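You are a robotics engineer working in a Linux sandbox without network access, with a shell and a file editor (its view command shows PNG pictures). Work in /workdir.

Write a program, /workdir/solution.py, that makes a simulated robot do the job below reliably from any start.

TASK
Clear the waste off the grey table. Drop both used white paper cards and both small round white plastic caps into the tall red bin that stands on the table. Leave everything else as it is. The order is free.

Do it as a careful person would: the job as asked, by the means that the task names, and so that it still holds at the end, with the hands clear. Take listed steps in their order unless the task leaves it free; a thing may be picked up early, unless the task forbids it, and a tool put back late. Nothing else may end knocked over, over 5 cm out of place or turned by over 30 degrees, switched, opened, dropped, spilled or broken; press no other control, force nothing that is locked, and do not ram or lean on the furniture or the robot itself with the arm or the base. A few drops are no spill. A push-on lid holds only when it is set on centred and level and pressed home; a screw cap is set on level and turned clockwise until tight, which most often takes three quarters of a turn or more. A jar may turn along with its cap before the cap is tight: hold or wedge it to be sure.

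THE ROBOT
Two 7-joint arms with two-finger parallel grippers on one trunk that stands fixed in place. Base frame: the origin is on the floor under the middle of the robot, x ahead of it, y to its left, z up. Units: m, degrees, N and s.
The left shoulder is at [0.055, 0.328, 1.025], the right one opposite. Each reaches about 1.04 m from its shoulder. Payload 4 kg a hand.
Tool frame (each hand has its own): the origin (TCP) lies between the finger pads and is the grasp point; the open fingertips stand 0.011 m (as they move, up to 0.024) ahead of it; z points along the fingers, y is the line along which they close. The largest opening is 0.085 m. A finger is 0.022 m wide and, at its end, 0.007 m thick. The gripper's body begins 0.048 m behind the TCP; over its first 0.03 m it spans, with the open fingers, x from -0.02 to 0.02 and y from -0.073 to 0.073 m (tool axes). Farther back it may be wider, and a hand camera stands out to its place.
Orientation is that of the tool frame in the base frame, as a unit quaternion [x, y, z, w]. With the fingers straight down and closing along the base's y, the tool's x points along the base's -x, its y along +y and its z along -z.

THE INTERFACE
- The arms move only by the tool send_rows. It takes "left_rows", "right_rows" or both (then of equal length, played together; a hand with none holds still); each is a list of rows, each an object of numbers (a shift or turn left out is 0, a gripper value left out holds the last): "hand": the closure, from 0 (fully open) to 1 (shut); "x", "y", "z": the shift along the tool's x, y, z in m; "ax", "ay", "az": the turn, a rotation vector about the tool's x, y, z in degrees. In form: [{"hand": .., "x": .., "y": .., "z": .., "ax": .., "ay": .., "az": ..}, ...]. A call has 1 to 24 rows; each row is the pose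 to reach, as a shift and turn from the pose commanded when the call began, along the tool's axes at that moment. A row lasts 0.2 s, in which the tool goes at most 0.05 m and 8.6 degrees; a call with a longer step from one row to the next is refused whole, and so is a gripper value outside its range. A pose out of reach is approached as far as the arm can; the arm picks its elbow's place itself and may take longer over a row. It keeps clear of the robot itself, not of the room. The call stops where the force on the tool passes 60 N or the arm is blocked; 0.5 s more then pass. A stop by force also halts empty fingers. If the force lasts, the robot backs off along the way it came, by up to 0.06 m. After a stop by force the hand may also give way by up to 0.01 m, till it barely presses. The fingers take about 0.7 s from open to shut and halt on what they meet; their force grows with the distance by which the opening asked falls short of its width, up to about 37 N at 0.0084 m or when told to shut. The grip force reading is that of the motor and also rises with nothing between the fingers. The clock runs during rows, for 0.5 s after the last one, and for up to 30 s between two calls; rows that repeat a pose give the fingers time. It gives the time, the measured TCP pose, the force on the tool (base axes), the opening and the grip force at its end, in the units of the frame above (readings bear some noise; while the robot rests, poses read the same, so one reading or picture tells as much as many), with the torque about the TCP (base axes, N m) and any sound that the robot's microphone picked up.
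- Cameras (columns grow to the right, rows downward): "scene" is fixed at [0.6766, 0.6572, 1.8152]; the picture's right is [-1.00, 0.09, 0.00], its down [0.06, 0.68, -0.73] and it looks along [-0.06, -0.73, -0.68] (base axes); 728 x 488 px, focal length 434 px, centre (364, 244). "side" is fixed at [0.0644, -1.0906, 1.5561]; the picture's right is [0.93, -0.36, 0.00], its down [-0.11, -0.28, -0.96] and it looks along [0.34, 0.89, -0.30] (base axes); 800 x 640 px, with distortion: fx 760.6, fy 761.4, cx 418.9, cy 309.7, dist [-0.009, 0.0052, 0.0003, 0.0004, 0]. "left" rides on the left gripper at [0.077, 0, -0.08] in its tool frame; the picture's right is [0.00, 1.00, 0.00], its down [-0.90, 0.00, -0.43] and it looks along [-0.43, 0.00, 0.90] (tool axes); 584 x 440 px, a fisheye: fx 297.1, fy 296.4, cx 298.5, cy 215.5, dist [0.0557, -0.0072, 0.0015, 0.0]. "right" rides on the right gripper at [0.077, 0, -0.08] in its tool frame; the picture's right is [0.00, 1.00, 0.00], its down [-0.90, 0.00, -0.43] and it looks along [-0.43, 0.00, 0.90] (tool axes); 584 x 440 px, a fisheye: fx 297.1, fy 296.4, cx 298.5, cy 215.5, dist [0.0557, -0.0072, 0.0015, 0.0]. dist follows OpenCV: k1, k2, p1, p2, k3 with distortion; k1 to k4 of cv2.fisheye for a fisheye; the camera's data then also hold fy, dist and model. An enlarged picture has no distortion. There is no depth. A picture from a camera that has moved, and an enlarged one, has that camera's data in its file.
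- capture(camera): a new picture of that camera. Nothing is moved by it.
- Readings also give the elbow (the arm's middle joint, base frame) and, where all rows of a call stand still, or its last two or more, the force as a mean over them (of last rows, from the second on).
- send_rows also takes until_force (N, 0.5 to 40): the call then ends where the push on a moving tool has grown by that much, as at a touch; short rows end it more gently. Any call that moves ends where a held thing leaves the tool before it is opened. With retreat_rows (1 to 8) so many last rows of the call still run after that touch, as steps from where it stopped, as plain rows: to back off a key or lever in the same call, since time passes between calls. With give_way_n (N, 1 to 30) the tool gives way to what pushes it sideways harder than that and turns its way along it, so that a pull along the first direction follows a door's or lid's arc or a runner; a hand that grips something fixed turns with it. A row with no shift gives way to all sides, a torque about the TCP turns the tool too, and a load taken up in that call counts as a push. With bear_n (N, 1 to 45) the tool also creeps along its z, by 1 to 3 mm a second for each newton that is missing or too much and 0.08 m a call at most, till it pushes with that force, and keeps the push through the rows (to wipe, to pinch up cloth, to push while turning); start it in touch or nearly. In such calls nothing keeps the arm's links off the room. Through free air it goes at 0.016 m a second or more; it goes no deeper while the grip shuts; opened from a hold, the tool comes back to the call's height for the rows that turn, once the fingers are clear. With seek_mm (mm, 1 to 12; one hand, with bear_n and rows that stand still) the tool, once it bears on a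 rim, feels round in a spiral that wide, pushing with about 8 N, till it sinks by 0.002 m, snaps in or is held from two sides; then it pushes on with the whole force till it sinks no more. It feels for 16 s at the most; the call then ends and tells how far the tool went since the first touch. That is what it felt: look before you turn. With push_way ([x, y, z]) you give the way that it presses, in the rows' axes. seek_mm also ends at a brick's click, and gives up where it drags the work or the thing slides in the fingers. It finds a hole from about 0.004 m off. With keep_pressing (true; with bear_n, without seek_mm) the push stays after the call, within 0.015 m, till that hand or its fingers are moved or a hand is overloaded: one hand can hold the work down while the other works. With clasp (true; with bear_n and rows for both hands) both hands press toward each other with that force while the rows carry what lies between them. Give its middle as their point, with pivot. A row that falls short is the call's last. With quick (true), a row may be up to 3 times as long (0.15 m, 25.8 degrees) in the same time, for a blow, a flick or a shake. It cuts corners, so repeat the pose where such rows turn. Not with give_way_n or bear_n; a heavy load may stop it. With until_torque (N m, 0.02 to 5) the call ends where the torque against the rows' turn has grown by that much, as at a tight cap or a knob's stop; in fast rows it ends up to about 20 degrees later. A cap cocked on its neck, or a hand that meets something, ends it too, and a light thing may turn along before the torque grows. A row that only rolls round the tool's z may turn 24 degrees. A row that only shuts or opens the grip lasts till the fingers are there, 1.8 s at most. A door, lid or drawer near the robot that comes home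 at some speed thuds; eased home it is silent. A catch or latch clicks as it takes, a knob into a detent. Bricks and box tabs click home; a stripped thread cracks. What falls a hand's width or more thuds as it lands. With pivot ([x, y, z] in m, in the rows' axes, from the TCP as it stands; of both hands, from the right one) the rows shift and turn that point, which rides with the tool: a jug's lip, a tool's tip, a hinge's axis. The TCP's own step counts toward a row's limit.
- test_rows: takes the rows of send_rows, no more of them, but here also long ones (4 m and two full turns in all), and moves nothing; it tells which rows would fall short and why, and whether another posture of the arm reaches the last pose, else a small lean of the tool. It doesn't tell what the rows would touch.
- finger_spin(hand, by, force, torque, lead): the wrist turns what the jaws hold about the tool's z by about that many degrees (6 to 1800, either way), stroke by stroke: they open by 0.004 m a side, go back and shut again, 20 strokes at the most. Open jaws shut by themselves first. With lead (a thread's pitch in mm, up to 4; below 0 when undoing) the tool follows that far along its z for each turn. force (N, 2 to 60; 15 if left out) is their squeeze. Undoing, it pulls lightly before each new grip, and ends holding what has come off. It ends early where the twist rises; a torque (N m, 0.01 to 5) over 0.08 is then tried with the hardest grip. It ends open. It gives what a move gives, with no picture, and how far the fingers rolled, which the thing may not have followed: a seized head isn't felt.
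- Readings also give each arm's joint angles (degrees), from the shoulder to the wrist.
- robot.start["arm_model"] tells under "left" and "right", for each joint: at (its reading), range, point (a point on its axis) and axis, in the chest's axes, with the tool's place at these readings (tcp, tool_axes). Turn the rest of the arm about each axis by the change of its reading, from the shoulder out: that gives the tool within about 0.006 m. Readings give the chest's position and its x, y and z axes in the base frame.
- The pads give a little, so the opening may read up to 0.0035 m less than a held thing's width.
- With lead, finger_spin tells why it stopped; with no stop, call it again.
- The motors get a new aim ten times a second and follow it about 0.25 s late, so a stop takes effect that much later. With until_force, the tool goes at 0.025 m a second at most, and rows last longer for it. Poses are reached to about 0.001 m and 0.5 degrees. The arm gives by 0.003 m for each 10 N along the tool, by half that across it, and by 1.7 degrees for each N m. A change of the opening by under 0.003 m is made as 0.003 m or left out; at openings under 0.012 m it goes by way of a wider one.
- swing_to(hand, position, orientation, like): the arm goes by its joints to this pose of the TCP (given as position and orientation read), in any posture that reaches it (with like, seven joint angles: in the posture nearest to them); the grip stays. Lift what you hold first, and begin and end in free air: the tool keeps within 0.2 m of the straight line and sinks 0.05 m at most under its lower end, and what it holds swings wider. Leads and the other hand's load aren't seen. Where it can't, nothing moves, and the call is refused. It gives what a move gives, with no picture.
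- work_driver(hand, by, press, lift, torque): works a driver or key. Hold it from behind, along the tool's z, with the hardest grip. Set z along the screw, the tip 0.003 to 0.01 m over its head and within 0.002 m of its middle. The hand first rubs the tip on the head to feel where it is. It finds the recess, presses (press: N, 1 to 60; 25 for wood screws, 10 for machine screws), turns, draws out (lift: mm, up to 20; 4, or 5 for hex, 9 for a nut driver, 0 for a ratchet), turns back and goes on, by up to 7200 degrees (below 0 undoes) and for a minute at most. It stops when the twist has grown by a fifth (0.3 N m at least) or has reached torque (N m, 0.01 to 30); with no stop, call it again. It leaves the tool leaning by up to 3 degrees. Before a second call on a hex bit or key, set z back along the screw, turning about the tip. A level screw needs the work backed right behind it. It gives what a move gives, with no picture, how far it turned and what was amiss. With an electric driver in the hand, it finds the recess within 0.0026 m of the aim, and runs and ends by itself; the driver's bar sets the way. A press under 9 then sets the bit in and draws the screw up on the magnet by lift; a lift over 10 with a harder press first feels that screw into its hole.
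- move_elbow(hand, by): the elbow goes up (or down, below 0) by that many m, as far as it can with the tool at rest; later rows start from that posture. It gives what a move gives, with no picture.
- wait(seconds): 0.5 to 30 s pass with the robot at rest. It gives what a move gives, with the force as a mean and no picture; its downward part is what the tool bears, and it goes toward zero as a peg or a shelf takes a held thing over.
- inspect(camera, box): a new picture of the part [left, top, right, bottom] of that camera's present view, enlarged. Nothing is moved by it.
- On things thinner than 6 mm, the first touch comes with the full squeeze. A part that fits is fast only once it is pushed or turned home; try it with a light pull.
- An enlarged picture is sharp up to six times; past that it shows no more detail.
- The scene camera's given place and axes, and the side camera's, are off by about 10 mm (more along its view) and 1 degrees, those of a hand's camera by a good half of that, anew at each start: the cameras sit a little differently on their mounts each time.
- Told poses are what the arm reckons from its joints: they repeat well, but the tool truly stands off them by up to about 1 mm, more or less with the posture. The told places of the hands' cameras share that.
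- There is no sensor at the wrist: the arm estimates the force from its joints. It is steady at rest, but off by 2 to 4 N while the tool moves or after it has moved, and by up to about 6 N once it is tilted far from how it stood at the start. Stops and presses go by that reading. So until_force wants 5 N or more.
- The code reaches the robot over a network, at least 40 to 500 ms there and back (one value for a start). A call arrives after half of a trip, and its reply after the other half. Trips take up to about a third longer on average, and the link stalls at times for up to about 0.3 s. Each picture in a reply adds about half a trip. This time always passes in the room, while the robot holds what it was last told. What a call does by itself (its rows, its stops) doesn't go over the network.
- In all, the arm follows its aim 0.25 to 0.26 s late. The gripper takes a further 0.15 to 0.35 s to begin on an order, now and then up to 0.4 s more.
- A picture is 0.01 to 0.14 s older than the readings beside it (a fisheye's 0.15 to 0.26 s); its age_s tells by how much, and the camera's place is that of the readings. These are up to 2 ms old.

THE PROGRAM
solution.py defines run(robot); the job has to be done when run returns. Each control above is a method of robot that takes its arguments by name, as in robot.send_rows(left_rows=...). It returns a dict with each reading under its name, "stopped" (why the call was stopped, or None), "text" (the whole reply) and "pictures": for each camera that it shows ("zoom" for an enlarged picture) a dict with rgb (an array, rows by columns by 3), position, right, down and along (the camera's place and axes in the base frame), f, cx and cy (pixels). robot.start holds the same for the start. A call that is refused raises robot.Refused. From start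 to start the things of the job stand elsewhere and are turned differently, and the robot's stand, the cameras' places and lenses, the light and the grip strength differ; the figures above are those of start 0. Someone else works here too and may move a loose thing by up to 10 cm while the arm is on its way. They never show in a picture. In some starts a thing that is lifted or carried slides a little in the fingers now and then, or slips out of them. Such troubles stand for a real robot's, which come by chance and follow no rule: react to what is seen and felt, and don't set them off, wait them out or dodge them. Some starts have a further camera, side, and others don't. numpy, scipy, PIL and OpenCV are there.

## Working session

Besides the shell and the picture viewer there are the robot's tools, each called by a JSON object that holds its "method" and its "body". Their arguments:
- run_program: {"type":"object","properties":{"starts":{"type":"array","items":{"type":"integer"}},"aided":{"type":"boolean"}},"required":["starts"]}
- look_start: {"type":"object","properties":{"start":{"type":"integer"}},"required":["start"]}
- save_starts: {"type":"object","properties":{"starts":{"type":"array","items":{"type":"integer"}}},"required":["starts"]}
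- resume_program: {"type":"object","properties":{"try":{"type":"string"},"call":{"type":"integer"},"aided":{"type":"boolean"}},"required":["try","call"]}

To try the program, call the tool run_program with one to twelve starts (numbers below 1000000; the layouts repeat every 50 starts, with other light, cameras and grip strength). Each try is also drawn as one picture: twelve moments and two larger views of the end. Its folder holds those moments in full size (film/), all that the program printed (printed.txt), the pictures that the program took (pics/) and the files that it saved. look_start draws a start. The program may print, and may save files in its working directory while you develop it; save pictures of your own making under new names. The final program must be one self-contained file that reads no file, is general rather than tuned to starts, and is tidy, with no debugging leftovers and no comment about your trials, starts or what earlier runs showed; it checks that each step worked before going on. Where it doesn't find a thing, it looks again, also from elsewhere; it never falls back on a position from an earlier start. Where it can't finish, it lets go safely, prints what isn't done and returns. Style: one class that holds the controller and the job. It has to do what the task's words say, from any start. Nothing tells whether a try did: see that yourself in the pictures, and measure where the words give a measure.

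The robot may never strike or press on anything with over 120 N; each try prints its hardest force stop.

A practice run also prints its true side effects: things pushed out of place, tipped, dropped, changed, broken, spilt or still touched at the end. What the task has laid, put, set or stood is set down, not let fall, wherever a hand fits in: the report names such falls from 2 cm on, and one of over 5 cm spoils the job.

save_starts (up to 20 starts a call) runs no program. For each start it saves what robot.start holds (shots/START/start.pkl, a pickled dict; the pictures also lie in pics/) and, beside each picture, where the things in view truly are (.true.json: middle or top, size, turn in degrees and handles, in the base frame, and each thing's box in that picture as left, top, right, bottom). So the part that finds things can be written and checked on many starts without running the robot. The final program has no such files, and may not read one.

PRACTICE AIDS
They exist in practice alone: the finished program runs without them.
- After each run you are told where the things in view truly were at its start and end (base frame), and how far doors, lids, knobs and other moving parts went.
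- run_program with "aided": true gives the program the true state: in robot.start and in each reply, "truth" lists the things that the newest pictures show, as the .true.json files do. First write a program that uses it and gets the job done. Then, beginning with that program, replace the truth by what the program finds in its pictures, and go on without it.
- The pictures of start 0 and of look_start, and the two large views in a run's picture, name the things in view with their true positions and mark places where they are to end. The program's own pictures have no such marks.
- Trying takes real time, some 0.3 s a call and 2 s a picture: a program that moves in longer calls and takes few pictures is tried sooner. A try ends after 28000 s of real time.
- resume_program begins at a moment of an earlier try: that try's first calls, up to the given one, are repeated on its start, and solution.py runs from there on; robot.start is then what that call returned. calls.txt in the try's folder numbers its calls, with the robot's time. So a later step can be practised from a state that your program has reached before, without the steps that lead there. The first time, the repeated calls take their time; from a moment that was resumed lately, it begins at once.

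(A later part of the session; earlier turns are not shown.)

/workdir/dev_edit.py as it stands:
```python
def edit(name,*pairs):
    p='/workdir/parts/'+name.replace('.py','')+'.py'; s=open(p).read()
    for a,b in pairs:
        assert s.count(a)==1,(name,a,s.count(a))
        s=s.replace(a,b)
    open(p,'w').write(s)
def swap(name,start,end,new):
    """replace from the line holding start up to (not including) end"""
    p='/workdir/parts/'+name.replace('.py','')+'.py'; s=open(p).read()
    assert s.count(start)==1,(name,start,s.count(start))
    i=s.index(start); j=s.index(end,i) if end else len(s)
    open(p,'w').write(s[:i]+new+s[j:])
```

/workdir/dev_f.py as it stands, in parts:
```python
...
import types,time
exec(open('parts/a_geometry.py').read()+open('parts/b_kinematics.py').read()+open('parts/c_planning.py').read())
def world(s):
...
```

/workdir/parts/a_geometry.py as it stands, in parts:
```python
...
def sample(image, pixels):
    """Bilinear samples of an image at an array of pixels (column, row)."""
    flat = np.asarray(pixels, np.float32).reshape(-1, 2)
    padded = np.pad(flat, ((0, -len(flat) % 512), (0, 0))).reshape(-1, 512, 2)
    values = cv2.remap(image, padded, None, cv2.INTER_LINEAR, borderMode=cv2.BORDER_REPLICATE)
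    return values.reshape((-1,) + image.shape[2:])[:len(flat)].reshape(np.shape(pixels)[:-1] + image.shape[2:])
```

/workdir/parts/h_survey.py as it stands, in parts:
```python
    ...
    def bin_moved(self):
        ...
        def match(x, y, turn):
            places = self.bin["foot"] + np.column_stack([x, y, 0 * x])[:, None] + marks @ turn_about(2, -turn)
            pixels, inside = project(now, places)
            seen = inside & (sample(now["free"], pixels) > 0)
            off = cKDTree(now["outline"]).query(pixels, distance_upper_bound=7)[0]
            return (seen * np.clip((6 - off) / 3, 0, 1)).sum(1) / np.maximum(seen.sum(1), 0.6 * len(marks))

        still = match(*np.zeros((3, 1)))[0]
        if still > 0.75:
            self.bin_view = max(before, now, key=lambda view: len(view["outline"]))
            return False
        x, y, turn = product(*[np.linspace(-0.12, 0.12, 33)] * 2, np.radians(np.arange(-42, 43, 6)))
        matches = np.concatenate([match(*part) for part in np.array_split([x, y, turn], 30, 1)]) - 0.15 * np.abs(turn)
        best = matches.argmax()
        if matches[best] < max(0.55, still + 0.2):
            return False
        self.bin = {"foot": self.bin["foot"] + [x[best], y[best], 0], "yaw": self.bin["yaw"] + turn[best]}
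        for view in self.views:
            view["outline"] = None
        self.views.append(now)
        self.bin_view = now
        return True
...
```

```bash
cd /workdir && cat parts/j_cards.py parts/k_carry.py parts/l_job.py; cat build.sh
```

```text
    # ------------------------------------------------------------------ taking a card

    def pinch_poses(self, centre, yaw):
        """Level pinches on the part of a card that juts over the table's edge: paths, axes and areas gripped."""
        angle, aside, side = product(np.radians(np.arange(-66, 67, 12)), np.arange(-0.05, 0.051, 0.01), (1, -1))
        z = heading(angle + self.table_yaw())
        across = np.cross(UP, z)
        inward, along = self.table["axes"].T[:2]
        tips = self.from_table([0, self.on_table(centre)[1], CARD_THICKNESS + 0.001]) + aside[:, None] * along
        tips -= (EDGE_GAP + 0.011 * np.abs(np.sin(angle)))[:, None] * inward
        back, wide = product(np.arange(0.001, 0.028, 0.002), np.arange(-0.01, 0.011, 0.002))
        pad = tips[:, None] - back[:, None] * z[:, None] + wide[:, None] * across[:, None]
        area = 0.002 ** 2 * (self.waste_distance({"kind": "card", "at": centre, "yaw": yaw}, pad) < -0.002).sum(1)
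        best = area.reshape(-1, 11, 2)
        best = (np.arange(11)[:, None] == (best - 1e-4 * np.abs(aside).reshape(best.shape)).argmax(1)[:, None]).ravel()
        keep = best & (area > 0.00012)
        grasp, z = tips[keep] - finger_reach(0.0) * z[keep], z[keep]
        outside = grasp - 0.05 * unit(z + inward)
        path = np.stack([outside + 0.06 * UP, outside] + [grasp + rise * UP for rise in (0, 0.07, 0.16, 0.25)], 1)
        return path, tool_frame(z, across[keep] * side[keep, None]), area[keep]

    def pinch_ways(self, hand, centre, yaw):
        """Ranked ways to pinch a card; those count most from which the arm can rise straight up."""
        path, frames, area = self.pinch_poses(centre, yaw)
        cost = 4 * (1 - np.minimum(area / 0.0005, 1)) ** 2 - 0.3 * frames[:, :, 2] @ self.table["axes"][:, 0]
        ways = []
        for poses, extra in ((6, 0.0), (4, 2.0)):
            if len(path) and len(ways) < 4:
                ways += self.rank(hand, path[:, :poses], np.repeat(frames[:, None], poses, 1), PINCH_OPENING,
                                  [0.008, 0.002, 0.012, 0.015], cost + extra, 24)
        return ways, path, frames, area

    def card_room(self, card, centres, yaws):
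        """The least gap round a card that is moved through these places (path, step) on the table."""
        x, y = product(np.linspace(-1, 1, 9) * CARD_HALF[0], np.linspace(-1, 1, 5) * CARD_HALF[1])
        points = centres[..., None, :] + np.column_stack([x, y, 0 * x]) @ np.swapaxes(turn_about(2, yaws), -1, -2)
        gap = self.thing_distance(points + 0.008 * UP)
        for thing in self.waste():
            if thing is not card:
                gap = np.minimum(gap, self.waste_distance(thing, points))
        return gap.min(-1)

    def drag_goals(self, hand, card):
        """Places at the table's edge where a card can be drawn to and pinched: (cost, centre, turn), best first."""
        u, v, _ = self.on_table(card["at"])
        slant = wrap(card["yaw"] - self.table_yaw(), np.pi)
        aside, turn = product(np.arange(-0.3, 0.301, 0.03), np.radians(np.arange(-60, 61, 15)))
        jut = np.abs(np.column_stack([np.cos(slant + turn), np.sin(slant + turn)])) @ CARD_HALF
        goals = self.from_table(np.column_stack([np.clip(jut - 0.044, 0.016, 0.03), v + aside, 0 * jut + CARD_THICKNESS]))
        shares = np.linspace(0, 1, 13)
        room = self.card_room(card, card["at"] + shares[:, None] * (goals - card["at"])[:, None],
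                              card["yaw"] + shares * turn[:, None])
        free = (room >= np.minimum(room[:, :1] - 0.002 + 0.02 * shares, 0.012)).all(1)
        cost = (6 * np.abs(aside) + 0.9 * np.abs(turn) + 120 * np.maximum(0.062 - jut, 0)
                + 30 * np.maximum(0.03 - room[:, -1], 0))
        found = []
        for i in np.flatnonzero(free)[np.argsort(cost[free])]:
            if len(found) >= 3 and cost[i] > found[2][0] - 0.3 or len(found) >= 8:
                break
            ways = self.pinch_ways(hand, goals[i], card["yaw"] + turn[i])[0]
            if len(ways) >= 4:
                found = sorted(found + [(cost[i] + ways[3][0], goals[i], turn[i])], key=lambda goal: goal[0])
        return found

    def drag_ways(self, hand, card, goal, turn, opening, gap):
        """Ranked ways to draw a card along, both fingertips pressing on its long axis."""
        lean, side, shift = product(np.radians([0, 12, -12, 24, -24, 36, -36]), (1, -1), (-0.012, 0.0, 0.012))
        shares = np.linspace(0, 1, 5)
        long = heading(card["yaw"] + shares * turn)
        across = np.cross(UP, long)
        lean, side, shift = lean[:, None, None], side[:, None, None], shift[:, None, None]
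        z = across * np.sin(lean) - UP * np.cos(lean)
        frames = tool_frame(z, side * across)
        touch = card["at"] + shares[:, None] * (goal - card["at"]) + shift * long
        path = touch - z * finger_reach(opening) + 0.011 * np.abs(np.sin(lean)) * UP + 0.011 * np.sign(lean) * across
        outer = self.on_table(touch[:, -1])[:, 0] - abs(long[-1] @ self.table["axes"][:, 0]) * opening / 2
        cost = (1.5 * np.abs(lean) + 0.4 * (lean * side < 0) + 8 * np.abs(shift)).ravel() + 40 * np.maximum(-outer, 0)
        path = np.concatenate([path[:, :1] + 0.06 * UP, path, path[:, -1:] + 0.06 * UP], 1)
        frames = np.concatenate([frames[:, :1], frames, frames[:, -1:]], 1)
        cost += self.random.uniform(0, 0.1 + 0.3 * card.get("tries", 0), len(cost))
        return self.rank(hand, path, frames, opening, [0.008, -0.005, gap, 0.015], cost, 24), path, frames

    def card_in_place(self, hand, card):
        """Whether the border of a card under the fingers shows where it is thought to be."""
        self.call("wait", seconds=0.5)
        self.add_view(hand, self.call("capture", camera=hand)["pictures"][hand])
        view, (border, normals) = self.views.pop(), card_border(14, 8)
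        inner, outer = (card["at"] + (border + s * normals) @ turn_about(2, card["yaw"]).T for s in (-0.004, 0.004))
        (paper, inner_clear), (ground, outer_clear) = (self.look_at(view, "white", points) for points in (inner, outer))
        clear = inner_clear & outer_clear & (self.on_table(outer)[:, 0] > 0.003)
        return clear.sum() < 5 or np.mean((paper - ground)[clear] > 0.06) > 0.6

    def drag_card(self, hand, card):
        """Draws a card part way over the table's edge; False if that failed, None if there is no way to."""
        self.avoid(but=card)
        goals, plans = self.drag_goals(hand, card), []
        for opening, gap in ((0.075, 0.012), (0.075, 0.006), (0.04, 0.008)):
            for cost, goal, turn in [] if plans else goals:
                ways, path, frames = self.drag_ways(hand, card, goal, turn, opening, gap)
                if ways:
                    plans.append((cost + ways[0][0], opening, gap, goal, turn, ways, path, frames))
        self.avoid()
        if not plans:
            return None
        _, opening, gap, goal, turn, ways, path, frames = min(plans, key=lambda plan: plan[0])
        self.set_opening(hand, 0.0)
        chosen = self.approach(hand, ways)
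        if chosen is None:
            return False
        planned, yaw = card["at"], card["yaw"]
        if (not self.seen_again(hand, card, 0.02) or np.linalg.norm(card["at"] - planned) > gap
                or abs(wrap(card["yaw"] - yaw, np.pi)) > 0.1):
            return False
        path, frames = path[chosen], frames[chosen]
        start = path[1] + card["at"] - planned
        self.set_opening(hand, opening)
        pressed = (not self.glide(hand, start + 0.008 * UP, frames[1])
                   and self.glide(hand, start - 0.008 * UP, speed=0.01, until_force=5)
                   and abs(self.pose(hand)[0][2] - start[2]) < 0.005 and self.card_in_place(hand, card))
        if pressed:
            end = np.append(path[-2, :2], self.pose(hand)[0][2])
            self.glide(hand, end, frames[-2], speed=0.04, pause=4, bear_n=9, push_way=(-UP @ frames[1]).tolist())
            card.update(at=goal, yaw=yaw + turn)
        above = self.pose(hand)[0] + 0.06 * UP
        if self.glide(hand, above):
            self.glide(hand, above)
        self.set_opening(hand, 0.0)
        return bool(pressed) and self.seen_again(hand, card, 0.04)

    def take_card(self, hand, card):
        """Picks a card up, by way of the table's edge; False if that failed, None if this hand has no way to it."""
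        for drags in range(3):
            self.avoid(but=card)
            ways, path, frames, area = self.pinch_ways(hand, card["at"], card["yaw"])
            self.avoid()
            if ways and area[ways[0][1]] > (0.0003, 0.00018, 0.00012)[drags]:
                break
            dragged = self.drag_card(hand, card) if drags < 2 else False
            if not dragged:
                return dragged
        self.set_opening(hand, PINCH_OPENING)
        chosen = self.approach(hand, ways)
        if chosen is None:
            return False
        (hover, outside, grasp, lifted), frame = path[chosen, :4], frames[chosen]
        if not self.glide(hand, outside, frame) and not self.glide(hand, grasp, frame, speed=0.025, until_force=10):
            if self.set_opening(hand, 0.0) < 0.007 and self.holding(hand):
                x, y = product((-0.042, 0, 0.042), (-0.019, 0.019))
                centres = (card["at"] + np.column_stack([x, y, 0 * x]) @ turn_about(2, card["yaw"]).T - grasp) @ frame
                self.lift(hand, card, [(*centre, 0.029) for centre in centres], lifted, PINCH_OPENING, [outside, hover])
                return True
            self.set_opening(hand, PINCH_OPENING)
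        self.glide(hand, outside, frame)
        self.glide(hand, hover, frame)
        return False

    # ------------------------------------------------------------------ carrying to the bin

    def load_place(self, hand, q):
        """Where the middle of the load is, for rows of joint angles."""
        axes, origins = self.chain(hand, q)
        return origins[:, 7] + axes[:, 7] @ np.mean(self.loads[hand], 0)[:3]

    def fall_risk(self, places):
        """How bad a slip would be at these places: a load should stay above bare table or the bin."""
        below = places - self.on_table(places)[..., 2:] * UP
        risk = 3 * np.clip((0.1 - self.on_table(places)[..., 0]) / 0.1, 0, 2) ** 2
        for centre, _, radii in self.tall_things:
            risk += 2 * np.clip((max(radii) + 0.06 - np.linalg.norm(below - centre, axis=-1)) / 0.04, 0, 1)
        if self.low_things is not None:
            risk += np.clip(1 - self.low_things.query(below, distance_upper_bound=0.06)[0] / 0.06, 0, 1)
        return risk

    def drop_ways(self, hand):
        """Ranked ways to lower the load into the bin's mouth, the fingers closing about level, with their paths."""
        toward = self.bin["foot"] - self.arms[hand]["points"][1]
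        toward = np.arctan2(toward[1], toward[0])
        way, pitch, roll, short, rise = product(
            toward + np.radians([-40, -20, 0, 20, 40]), np.radians([5, 15, 27, 40]),
            np.radians([-35, 0, 35, 145, 180, 215]), (0.0, 0.035, 0.06), (0.0, 0.035, 0.07))
        z = heading(way) * np.cos(pitch)[:, None] - UP * np.sin(pitch)[:, None]
        frames = tool_frame(z, UP) @ turn_about(2, roll)
        load = self.bin["foot"] + UP * (BIN_HEIGHT + rise[:, None]) - short[:, None] * heading(toward)
        low = load - frames @ np.mean(self.loads[hand], 0)[:3]
        path = np.stack([low + (np.ptp(self.loads[hand], 0)[:3].max() / 2 + 0.075 - rise[:, None]) * UP, low], 1)
        cost = 0.15 * (1 - np.cos(roll)) + 0.3 * np.abs(np.sin(roll)) + 8 * short + 8 * rise - 0.5 * pitch
        need = [0.04, 0.04, 0.022, 0.025]
        return self.rank(hand, path, np.repeat(frames[:, None], 2, 1), 0.06, need, cost), path, frames

    def carry_route(self, hand, ways, care, count=2000):
        """Waypoints that take the load up beside the bin and over to the start of one of the ways, and that way."""
        start, draw = self.joints(hand), self.random.uniform
        costs, goals = np.array([way[0] for way in ways]), np.array([way[2] for way in ways])
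        order = np.argsort(costs + 0.6 * joint_distance(goals, start))
        pick = order[(draw(0, 1, count) ** 3 * len(order)).astype(int)]
        begin, end = self.load_place(hand, start), self.load_place(hand, goals[pick])
        low = begin + draw((-0.2, -0.2, 0.0), (0.2, 0.2, 0.25), (count, 3)) @ self.table["axes"].T
        high = low + draw(-0.08, 0.08, (count, 3))
        high[:, 2] = end[:, 2] + draw(0, 0.15, count)
        t = np.array([0.12, 0.33, 0.55, 0.76])[:, None, None]
        places = (1 - t) ** 3 * begin + 3 * t * (1 - t) * ((1 - t) * low + t * high) + t ** 3 * end
        q = start + t ** draw(0.5, 2.2, (count, 1)) * (goals[pick] - start)
        q = (q + np.sin(np.pi * t) * self.random.normal(size=(count, 7)) * draw(0, 0.5, (count, 1))).reshape(-1, 7)
        for _ in range(3):
            offset = self.chain(hand, q)[1][:, 7] - self.load_place(hand, q)
            q = self.converge(hand, q, places.reshape(-1, 3) + offset, rounds=2)[0]
        paths = np.stack([np.tile(start, (count, 1)), *q.reshape(-1, count, 7), goals[pick]], 1)
        dense = np.stack([(paths[:, :-1] + paths[:, 1:]) / 2, paths[:, 1:]], 2)
        load = self.load_place(hand, dense.reshape(-1, 7)).reshape(count, -1, 3)
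        total = (costs[pick] + 0.6 * joint_distance(paths[:, :-1], paths[:, 1:]).sum(1)
                 + 2 * np.linalg.norm(np.diff(load, axis=1), axis=2).sum(1) + 2 * self.fall_risk(load).mean(1))
        good = (self.limit_room(hand, paths[:, 1:]) > 0.07).all(1) & (paths[:, 1:, 3] > 0.2).all(1)
        order = np.flatnonzero(good)[np.argsort(total[good])]
        best = self.first_clear(hand, paths[order], start[None], care)
        return (None, None) if best is None else (list(paths[order[best], 1:]), ways[pick[order[best]]][1])

    def holding(self, hand):
        return self.reading[hand + "_opening"] > 0.001

    def carry(self, hand):
        """Carries the load into the bin's mouth; False if it is lost on the way or there is no way."""
        self.avoid()
        for care in (1.0, 1.0, 0.6, 0.6, 0.6):
            ways, path, frames = self.drop_ways(hand)
            if not ways or not self.holding(hand):
                break
            waypoints, chosen = self.carry_route(hand, ways, care)
            if waypoints is None:
                chosen = self.approach(hand, ways) if care < 1 else None
            elif not all(self.swing(hand, q) and self.holding(hand) and not self.bin_moved() for q in waypoints):
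                chosen = None
            if chosen is not None and self.holding(hand):
                hover, low = path[chosen]
                self.glide(hand, low, frames[chosen], until_force=12)
                if np.linalg.norm(self.pose(hand)[0] - low) < 0.03 and not self.bin_moved():
                    return True
                self.glide(hand, hover, frames[chosen])
        return False

    def bin_load(self, hand):
        """Drops the load into the bin; False if it slipped out before it was above the mouth, or is still held."""
        if self.carry(hand):
            for opening in (0.06, 0.06, 0.085):
                if self.holding(hand):
                    self.set_opening(hand, opening)
                    self.call("wait", seconds=0.7)
                    self.set_opening(hand, 0.0)
            self.glide(hand, self.pose(hand)[0] + 0.06 * UP)
        offset = (self.load_place(hand, self.joints(hand))[0] - self.bin["foot"]) @ turn_about(2, self.bin["yaw"])
        return not self.holding(hand) and np.abs(offset[:2]).max() < BIN_HALF_TOP - 0.05

    def put_back(self, hand):
        """Sets a load that has no way to the bin down where it was taken; False if there is no way back either."""
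        posture, grasp, frame, opening, retreat = self.way_back
        if not any(self.travel(hand, posture) for _ in range(3)):
            return False
        self.glide(hand, grasp, frame, speed=0.025, until_force=8)
        self.set_opening(hand, opening)
        for position in retreat:
            self.glide(hand, position, frame)
        return True

    # ------------------------------------------------------------------ the job

    def use(self, hand):
        """Goes on with this hand, the other one drawn back."""
        if hand != self.hand:
            self.rest(self.hand)
        self.hand = hand

    def next_piece(self):
        """The hand and the piece to go on with, or None: caps before cards, near before far, the right hand first."""
        options = [(hand, thing) for thing in self.waste() for hand in self.arms
                   if thing.get("tries", 0) < MOST_TRIES and hand not in thing.get("barred", ())]
        return min(options, default=None, key=lambda option: (
            option[0] != "right", option[1].get("tries", 0), option[1]["kind"] != "cap", self.on_table(option[1]["at"])[0]))

    def bin_piece(self, hand, thing):
        """Has one go at a piece; gives the place round which to look for it if that fails."""
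        place = thing["at"]
        self.use(hand)
        self.bin_moved()
        taken = (self.take_cap if thing["kind"] == "cap" else self.take_card)(hand, thing)
        if taken is None:
            thing["barred"] = (*thing.get("barred", ()), hand)
        elif not taken:
            thing.update(tries=thing.get("tries", 0) + 1, belief=min(thing["belief"], 0.4))
        elif self.bin_load(hand):
            self.binned[thing["kind"]] += 1
            self.loads[hand] = []
            for other in self.things:
                other["barred"] = ()
        elif not self.holding(hand):
            place, self.loads[hand] = self.load_place(hand, self.joints(hand))[0], []
        elif self.put_back(hand):
            self.loads[hand] = []
            self.things.append(dict(thing, barred=(*thing.get("barred", ()), hand)))
        return place

    def look_over(self):
        """Looks over the whole table once more, and with the other hand too if a piece stays missing."""
        for hand in sorted(self.arms, key=lambda hand: hand != self.hand):
            self.use(hand)
            self.search(hand, self.bin["foot"] - 0.15 * self.table["axes"][:, 0], 3, 10)
            if not self.missing():
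                return

    def clear_table(self):
        """Bins piece after piece, looks for any that goes missing, and ends with a look over the table."""
        place, worth_seeking = self.bin["foot"], True
        for _ in range(MOST_ROUNDS):
            if self.missing() and worth_seeking:
                self.search(self.hand, place, 1, 8)
                worth_seeking = not self.missing()
            if not self.next_piece():
                self.look_over()
                worth_seeking = True
            if not self.next_piece():
                return
            place = self.bin_piece(*self.next_piece())
            if self.loads[self.hand]:
                return

    def do_job(self):
        if not self.first_look():
            print("Not done: the red bin was not found, so nothing was touched.")
            return
        self.rest("left")
        self.survey("right")
        self.feel_table("right")
        self.clear_table()
        if self.loads[self.hand]:
            print("Not done: a piece is still in the hand; no safe way was found to the bin or back to the table.")
            return
        self.rest(self.hand)
        for kind, count in self.binned.items():
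            left = sum(thing["kind"] == kind for thing in self.waste())
            if left:
                print(f"Not done: {left} {kind}(s) still on the table could not be taken.")
            if count + left < PIECES:
                print(f"Not done: {PIECES - count - left} {kind}(s) could not be found on the table.")
        print(f"Dropped into the bin: {self.binned['card']} cards and {self.binned['cap']} caps.")
#!/bin/bash
# build.sh [exp file]: development build
cd /workdir; cat parts/*.py dev_wrap.py ${1:-dev_run.py} > solution.py; python3 -c "import ast;ast.parse(open('/workdir/solution.py').read())"
```

```bash
cd /workdir && python3 - <<'E'
from dev_edit import *
edit('h_survey',
 ("""        matches = np.concatenate([match(*part) for part in np.array_split([x, y, turn], 30, 1)]) - 0.15 * np.abs(turn)
""","""        parts = np.array_split(np.arange(len(x)), 30)
        matches = np.concatenate([match(x[i], y[i], turn[i]) for i in parts]) - 0.15 * np.abs(turn)
"""))
edit('a_geometry',
 ("((0, -len(flat) % 512), (0, 0))","((0, 512 - len(flat) % 512), (0, 0))"))
E
./build.sh; cat dev_bm.py | head -50; cat dev_run.py dev_wrap.py; grep -n "array_split" parts/*.py
```

```text
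from dev_all import *
import copy
rng=np.random.default_rng(1)
for f in sorted(glob.glob('runs/01[01]*/S.pkl')):
    T=surveyed(f[:-6]); st,calls=pickle.load(open(f[:-6]+'/calls.pkl','rb'))
    v0=[v for v in T.views if v['camera']=='scene'][0]; v0['outline']=T.bin_outline(v0); T.bin_view=v0
    fp=0;n=0;res=[]
    for name,kw,r in calls:
        if isinstance(r,str): continue
        T.reading.update(r)
        if name=='capture' and kw['camera']=='scene':
            n+=1
            if n%7==3:   # a moved bin: the earlier camera and the bin model are moved the other way
                U=copy.copy(T); U.views=[]; d=heading(rng.uniform(0,7))*rng.uniform(0.03,0.1); a=rng.choice([0,0.3,-0.2])
                R=turn_about(2,-a); c=T.bin['foot']; b=T.bin_view
                U.bin={'foot':c-d,'yaw':T.bin['yaw']-a}
                U.bin_view=dict(b,position=c-d+R@(b['position']-c),**{k:R@b[k] for k in('right','down','along')})
                U.robot=types.SimpleNamespace(capture=lambda camera:r); t=time.time(); m=U.bin_moved()
                res.append('%s%.0f>%.0f/%.0f'%('' if m else 'MISS',1000*np.linalg.norm(d),1000*np.linalg.norm(U.bin['foot']-c),np.degrees(U.bin['yaw']-T.bin['yaw'])))
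            T.robot=types.SimpleNamespace(capture=lambda camera:r); fp+=T.bin_moved()
    print(f[5:16],n,'false',fp,res,'%.1f'%(time.time()-t))
_trace(TableClearer,[n for n in 'survey feel_table take_cap take_card drag_card seen_again bin_load search rest'.split() if hasattr(TableClearer,n)])
def run(robot):
    robot=_Log(robot)
    try: TableClearer(robot).do_job()
    finally: robot.save()

# ---- development wrapper: logs calls, keeps pictures
import pickle as _pk, time as _time
_LINES=[]
def _say(line,loud=False):
    _LINES.append(line)
    if loud: _print(line[:200])
_print=print
def print(*a):
    line=' '.join(map(str,a))
    _LINES.append(line)
    if line[:3] in('Not','Dro'): _print(line)
class _Log:
    def __init__(s,robot):
        s.r=robot; s.start=robot.start; s.Refused=robot.Refused; s.calls=[]
    def __getattr__(s,name):
        def f(**kw):
            try: rep=getattr(s.r,name)(**kw)
            except s.Refused as e:
                _say('  [%d %s] REFUSED %s'%(len(s.calls)+1,name,str(e)[:100]),True); s.calls.append((name,kw,'refused:'+str(e))); raise
            s.calls.append((name,kw,rep))
            h=kw.get('hand') or ('left' if 'left_rows' in kw else 'right')
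            if h+'_position' in rep:
                stop=rep.get('stopped') or ''; op=rep[h+'_opening']
                loud=bool(rep.get('heard')) and not 0.05<op<0.065 or bool(stop) and 'as much as was asked' not in stop and not('left the tool' in stop and op>0.035 and rep[h+'_position'][2]<0.93)
                _say('  [%d %s] t=%.0f p=%s F=%s op=%.4f %s %s'%(len(s.calls),name,rep['time'],np.round(rep[h+'_position'],3).tolist(),rep[h+'_contact_force'],op,rep.get('heard') or '',stop[:90]),loud)
            return rep
        return f
    def save(s): _pk.dump((s.start,s.calls),open('calls.pkl','wb')); open('trace.txt','w').write('\n'.join(_LINES)+'\n')
def _trace(cls,names):
    for n in names:
        def wrapit(f,n=n):
            def g(self,*a,**k):
                t=_time.process_time(); r=f(self,*a,**k)
                d=[np.round(x['at'][:2],3).tolist() for x in a if isinstance(x,dict) and 'at' in x]
                extra=''; things=[(x['kind'],x['at'][:2].round(3).tolist(),round(float(x['belief']),1)) for x in self.things]
                if n=='search': extra=str(things)
                if n in('survey','feel_table'):
                    extra='z=%.4f yaw=%.2f u0=%.4f bin=%s %.1f tall=%s mount=%s\n     things=%s'%(self.table['origin'][2],np.degrees(self.table_yaw()),self.table['origin']@self.table['axes'][:,0],self.bin['foot'][:2].round(3),np.degrees(self.bin['yaw']),[c[0][:2].round(3).tolist() for c in self.tall_things],self.mounts['right'].round(4),things)
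                _say('%s call=%d t=%.0f cpu=%.1f %s -> %s %s'%(n,len(self.robot.calls),self.reading['time'],_time.process_time()-t,d or '',r,extra),n=='search' or n in('take_cap','take_card','bin_load') and not r)
                return r
            return g
        setattr(cls,n,wrapit(getattr(cls,n)))
parts/c_planning.py:71:        for part in np.array_split(q, len(q) // 1000 + 1):
parts/d_motion.py:10:        for part in np.array_split(np.arange(len(near)), len(near) // 500 + 1):
parts/d_motion.py:58:        for batch in np.array_split(np.arange(len(paths)), len(paths) // 100 + 1):
parts/h_survey.py:181:        parts = np.array_split(np.arange(len(x)), 30)
```

```bash
cd /workdir && timeout 500 python3 dev_bm.py 2>&1 | tail -14
```

```text
010_start1/ 27 false 0 ['97>5/0', '52>5/0', '88>4/0', '32>3/1'] 0.8
010_start10 32 false 0 ['68>3/-1', '51>2/0', '39>2/1', '48>3/1', '50>4/1'] 0.8
010_start8/ 31 false 0 ['97>2/1', '68>4/-1', '98>3/0', '38>5/1', '73>5/1'] 0.6
010_start9/ 28 false 0 ['33>4/-1', '34>5/1', '90>4/0', '89>4/1'] 1.0
011_start1/ 29 false 0 ['66>3/-1', '87>0/-1', '85>3/-1', '43>5/0'] 1.2
011_start11 40 false 0 ['90>4/-1', '63>3/-1', '30>3/-1', '88>2/1', '45>4/-1', '97>5/1'] 0.8
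011_start12 28 false 0 ['64>3/1', '71>3/-1', '77>2/1', '92>2/-1'] 0.9
011_start14 28 false 0 ['47>4/-1', '88>5/-1', '88>3/1', '52>4/0'] 0.9
```

{"method": "run_program", "body": {"starts": [51,151,201,251,61,62]}}

```text
start 51: the program ran to its end; ended at 424 s after 216 calls; force stops 0; side effects: none; picture: runs/023_start51/film.png
truly, at the start (base frame, m): blanking cap middle [0.545, -0.151, 0.85], turned 119.0 degrees; scrap bin middle [0.761, 0.007, 1.05], turned -92.0 degrees; blanking cap middle [0.854, -0.23, 0.85], turned -24.0 degrees; route card middle [0.496, 0.156, 0.841], turned 2.0 degrees; route card middle [0.531, -0.01, 0.841], turned -86.0 degrees; measuring jug middle [0.6, -0.38, 0.912], turned 20.0 degrees; rubber stamp middle [0.561, 0.32, 0.879], turned -90.0 degrees; bottle cap middle [0.77, -0.25, 1.023], turned -90.0 degrees; ink pad middle [0.711, 0.3, 0.848], turned -180.0 degrees
truly, at the end (base frame, m): blanking cap middle [0.727, -0.049, 0.854], turned -29.0 degrees; scrap bin middle [0.761, 0.007, 1.05], turned -92.0 degrees; blanking cap middle [0.778, -0.008, 0.854], turned -56.0 degrees; route card middle [0.791, 0.055, 0.845], turned 177.0 degrees; route card middle [0.74, 0.039, 0.856], turned -129.0 degrees
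search call=213 t=415 cpu=5.6  -> None []
Dropped into the bin: 2 cards and 2 caps.

start 151: the program ran to its end; ended at 384 s after 209 calls; force stops 0; side effects: none; picture: runs/023_start151/film.png
truly, at the start (base frame, m): blanking cap middle [0.545, -0.151, 0.85], turned 119.0 degrees; scrap bin middle [0.761, 0.007, 1.05], turned -92.0 degrees; blanking cap middle [0.854, -0.23, 0.85], turned -24.0 degrees; route card middle [0.496, 0.156, 0.841], turned 2.0 degrees; route card middle [0.531, -0.01, 0.841], turned -86.0 degrees; measuring jug middle [0.6, -0.38, 0.912], turned 20.0 degrees; rubber stamp middle [0.561, 0.32, 0.879], turned -90.0 degrees; bottle cap middle [0.77, -0.25, 1.023], turned -90.0 degrees; ink pad middle [0.711, 0.3, 0.848], turned -180.0 degrees
truly, at the end (base frame, m): blanking cap middle [0.789, 0.037, 0.854], turned -13.0 degrees; scrap bin middle [0.761, 0.007, 1.05], turned -92.0 degrees; blanking cap middle [0.799, -0.054, 0.864], turned -18.0 degrees; route card middle [0.702, 0.04, 0.845], turned 3.0 degrees; route card middle [0.755, 0.063, 0.858], turned -138.0 degrees
search call=207 t=377 cpu=6.4  -> None []
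Dropped into the bin: 2 cards and 2 caps.

start 201: the program ran to its end; ended at 518 s after 267 calls; force stops 0; side effects: none; picture: runs/023_start201/film.png
truly, at the start (base frame, m): blanking cap middle [0.545, -0.151, 0.85], turned 119.0 degrees; scrap bin middle [0.761, 0.007, 1.05], turned -92.0 degrees; blanking cap middle [0.854, -0.23, 0.85], turned -24.0 degrees; route card middle [0.496, 0.156, 0.841], turned 2.0 degrees; route card middle [0.531, -0.01, 0.841], turned -86.0 degrees; measuring jug middle [0.6, -0.38, 0.912], turned 20.0 degrees; rubber stamp middle [0.561, 0.32, 0.879], turned -90.0 degrees; bottle cap middle [0.77, -0.25, 1.023], turned -90.0 degrees; ink pad middle [0.711, 0.3, 0.848], turned -180.0 degrees
truly, at the end (base frame, m): blanking cap middle [0.856, -0.083, 0.864], turned 113.0 degrees; scrap bin middle [0.761, 0.007, 1.05], turned -92.0 degrees; blanking cap middle [0.771, 0.008, 0.864], turned 10.0 degrees; route card middle [0.691, -0.024, 0.845], turned -73.0 degrees; route card middle [0.704, -0.01, 0.865], turned 18.0 degrees
  [56 swing_to] t=116 p=[0.537, -0.207, 1.048] F=[0.8, -0.5, 3.2] op=0.0000 thud stopped (right hand): the held thing left the tool; the commanded pose is now the measured
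bin_load call=56 t=116 cpu=2.7  -> False 
search call=60 t=122 cpu=2.3  -> None [('card', [0.532, -0.009], 2.0), ('card', [0.496, 0.157], 2.0), ('cap', [0.853, -0.23], 1.6), ('cap', [0.613, -0.191], 1.0)]
  [175 swing_to] REFUSED it found no way there; nothing moved
take_card call=203 t=384 cpu=3.3 [[0.474, -0.009]] -> False 
search call=207 t=391 cpu=3.8  -> None [('card', [0.531, -0.088], 1.0)]
search call=264 t=507 cpu=6.6  -> None []
Dropped into the bin: 2 cards and 2 caps.

start 251: the program ran to its end; ended at 406 s after 216 calls; force stops 0; side effects: none; picture: runs/023_start251/film.png
truly, at the start (base frame, m): blanking cap middle [0.545, -0.151, 0.85], turned 119.0 degrees; scrap bin middle [0.761, 0.007, 1.05], turned -92.0 degrees; blanking cap middle [0.854, -0.23, 0.85], turned -24.0 degrees; route card middle [0.496, 0.156, 0.841], turned 2.0 degrees; route card middle [0.531, -0.01, 0.841], turned -86.0 degrees; measuring jug middle [0.6, -0.38, 0.912], turned 20.0 degrees; rubber stamp middle [0.561, 0.32, 0.879], turned -90.0 degrees; bottle cap middle [0.77, -0.25, 1.023], turned -90.0 degrees; ink pad middle [0.711, 0.3, 0.848], turned -180.0 degrees
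truly, at the end (base frame, m): blanking cap middle [0.839, -0.062, 0.854], turned -36.0 degrees; scrap bin middle [0.761, 0.007, 1.05], turned -92.0 degrees; blanking cap middle [0.766, 0.004, 0.854], turned -35.0 degrees; route card middle [0.707, -0.033, 0.856], turned 30.0 degrees; route card middle [0.69, 0.008, 0.857], turned -111.0 degrees
  [130 swing_to] REFUSED it found no way there; nothing moved
  [132 swing_to] REFUSED it found no way there; nothing moved
search call=215 t=399 cpu=6.5  -> None [('card', [0.683, 0.482], 0.1), ('card', [0.899, -0.619], 0.1)]
Dropped into the bin: 2 cards and 2 caps.

start 61: the program ran to its end; ended at 391 s after 199 calls; force stops 0; side effects: none; picture: runs/023_start61/film.png
truly, at the start (base frame, m): blanking cap middle [0.195, -0.625, 0.85], turned 53.0 degrees; scrap bin middle [0.564, -0.651, 1.05], turned -44.0 degrees; blanking cap middle [0.456, -0.82, 0.85], turned 126.0 degrees; route card middle [0.306, -0.443, 0.841], turned -138.0 degrees; route card middle [0.296, -0.681, 0.841], turned -56.0 degrees; measuring jug middle [0.156, -0.764, 0.912], turned -25.0 degrees; bottle cap middle [0.368, -0.792, 1.023], turned -135.0 degrees; gear oil bottle middle [0.368, -0.792, 0.934], turned -135.0 degrees; rusty washer middle [0.005, -0.928, 0.845], turned 135.0 degrees; scrap tin middle [-0.014, -0.933, 0.865], turned 135.0 degrees; rusty washer middle [-0.028, -0.919, 0.845], turned 135.0 degrees
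truly, at the end (base frame, m): blanking cap middle [0.576, -0.669, 0.854], turned 15.0 degrees; scrap bin middle [0.564, -0.651, 1.05], turned -44.0 degrees; blanking cap middle [0.582, -0.552, 0.864], turned -99.0 degrees; route card middle [0.541, -0.602, 0.856], turned -20.0 degrees; route card middle [0.296, -0.681, 0.841], turned -56.0 degrees; measuring jug middle [0.156, -0.764, 0.912], turned -25.0 degrees; bottle cap middle [0.368, -0.792, 1.023], turned -135.0 degrees; gear oil bottle middle [0.368, -0.792, 0.934], turned -135.0 degrees
take_card call=145 t=276 cpu=1.7 [[0.297, -0.68]] -> False 
search call=149 t=284 cpu=3.1  -> None [('card', [0.297, -0.68], 1.4)]
take_card call=154 t=295 cpu=1.4 [[0.297, -0.68]] -> False 
search call=158 t=302 cpu=3.5  -> None [('card', [0.297, -0.68], 1.4)]
take_card call=163 t=314 cpu=1.6 [[0.297, -0.68]] -> False 
search call=167 t=319 cpu=3.8  -> None [('card', [0.297, -0.68], 1.4)]
take_card call=172 t=329 cpu=1.6 [[0.297, -0.68]] -> False 
search call=176 t=335 cpu=3.6  -> None [('card', [0.296, -0.681], 1.4)]
take_card call=181 t=344 cpu=1.4 [[0.296, -0.681]] -> False 
search call=185 t=351 cpu=4.2  -> None [('card', [0.296, -0.68], 1.4)]
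search call=197 t=382 cpu=6.6  -> None [('card', [0.296, -0.68], 2.0)]
Not done: 1 card(s) still on the table could not be taken.
Dropped into the bin: 1 cards and 2 caps.

start 62: the program ran to its end; ended at 446 s after 245 calls; force stops 0; side effects: oil jug was pushed out of place; picture: runs/023_start62/film.png
truly, at the start (base frame, m): blanking cap middle [0.269, -0.768, 0.85], turned -66.0 degrees; scrap bin middle [0.501, -0.658, 1.05], turned 135.0 degrees; blanking cap middle [0.25, -0.891, 0.85], turned 126.0 degrees; route card middle [0.378, -0.451, 0.841], turned -44.0 degrees; route card middle [0.271, -0.54, 0.841], turned 120.0 degrees; bottle cap middle [0.332, -0.827, 1.023], turned -135.0 degrees; measuring jug middle [0.12, -0.799, 0.912], turned -25.0 degrees; gear oil bottle middle [0.332, -0.827, 0.934], turned -135.0 degrees
truly, at the end (base frame, m): blanking cap middle [0.591, -0.633, 0.864], turned 13.0 degrees; scrap bin middle [0.501, -0.658, 1.05], turned 135.0 degrees; blanking cap middle [0.432, -0.737, 0.854], turned 135.0 degrees; route card middle [0.502, -0.735, 0.845], turned 89.0 degrees; route card middle [0.406, -0.638, 0.845], turned -140.0 degrees; measuring jug middle [0.063, -0.737, 0.919], turned -1.0 degrees; bottle cap middle [0.332, -0.827, 1.023], turned -135.0 degrees; gear oil bottle middle [0.332, -0.827, 0.934], turned -135.0 degrees
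take_cap call=86 t=158 cpu=1.5 [[0.252, -0.89]] -> False 
search call=90 t=165 cpu=2.6  -> None [('card', [0.273, -0.54], 2.0), ('card', [0.38, -0.451], 2.0), ('card', [0.978, -0.427], 0.1), ('cap', [0.239, -0.835], 0.9)]
search call=244 t=439 cpu=7.3  -> None [('card', [0.978, -0.427], 0.0)]
Dropped into the bin: 2 cards and 2 caps.
```

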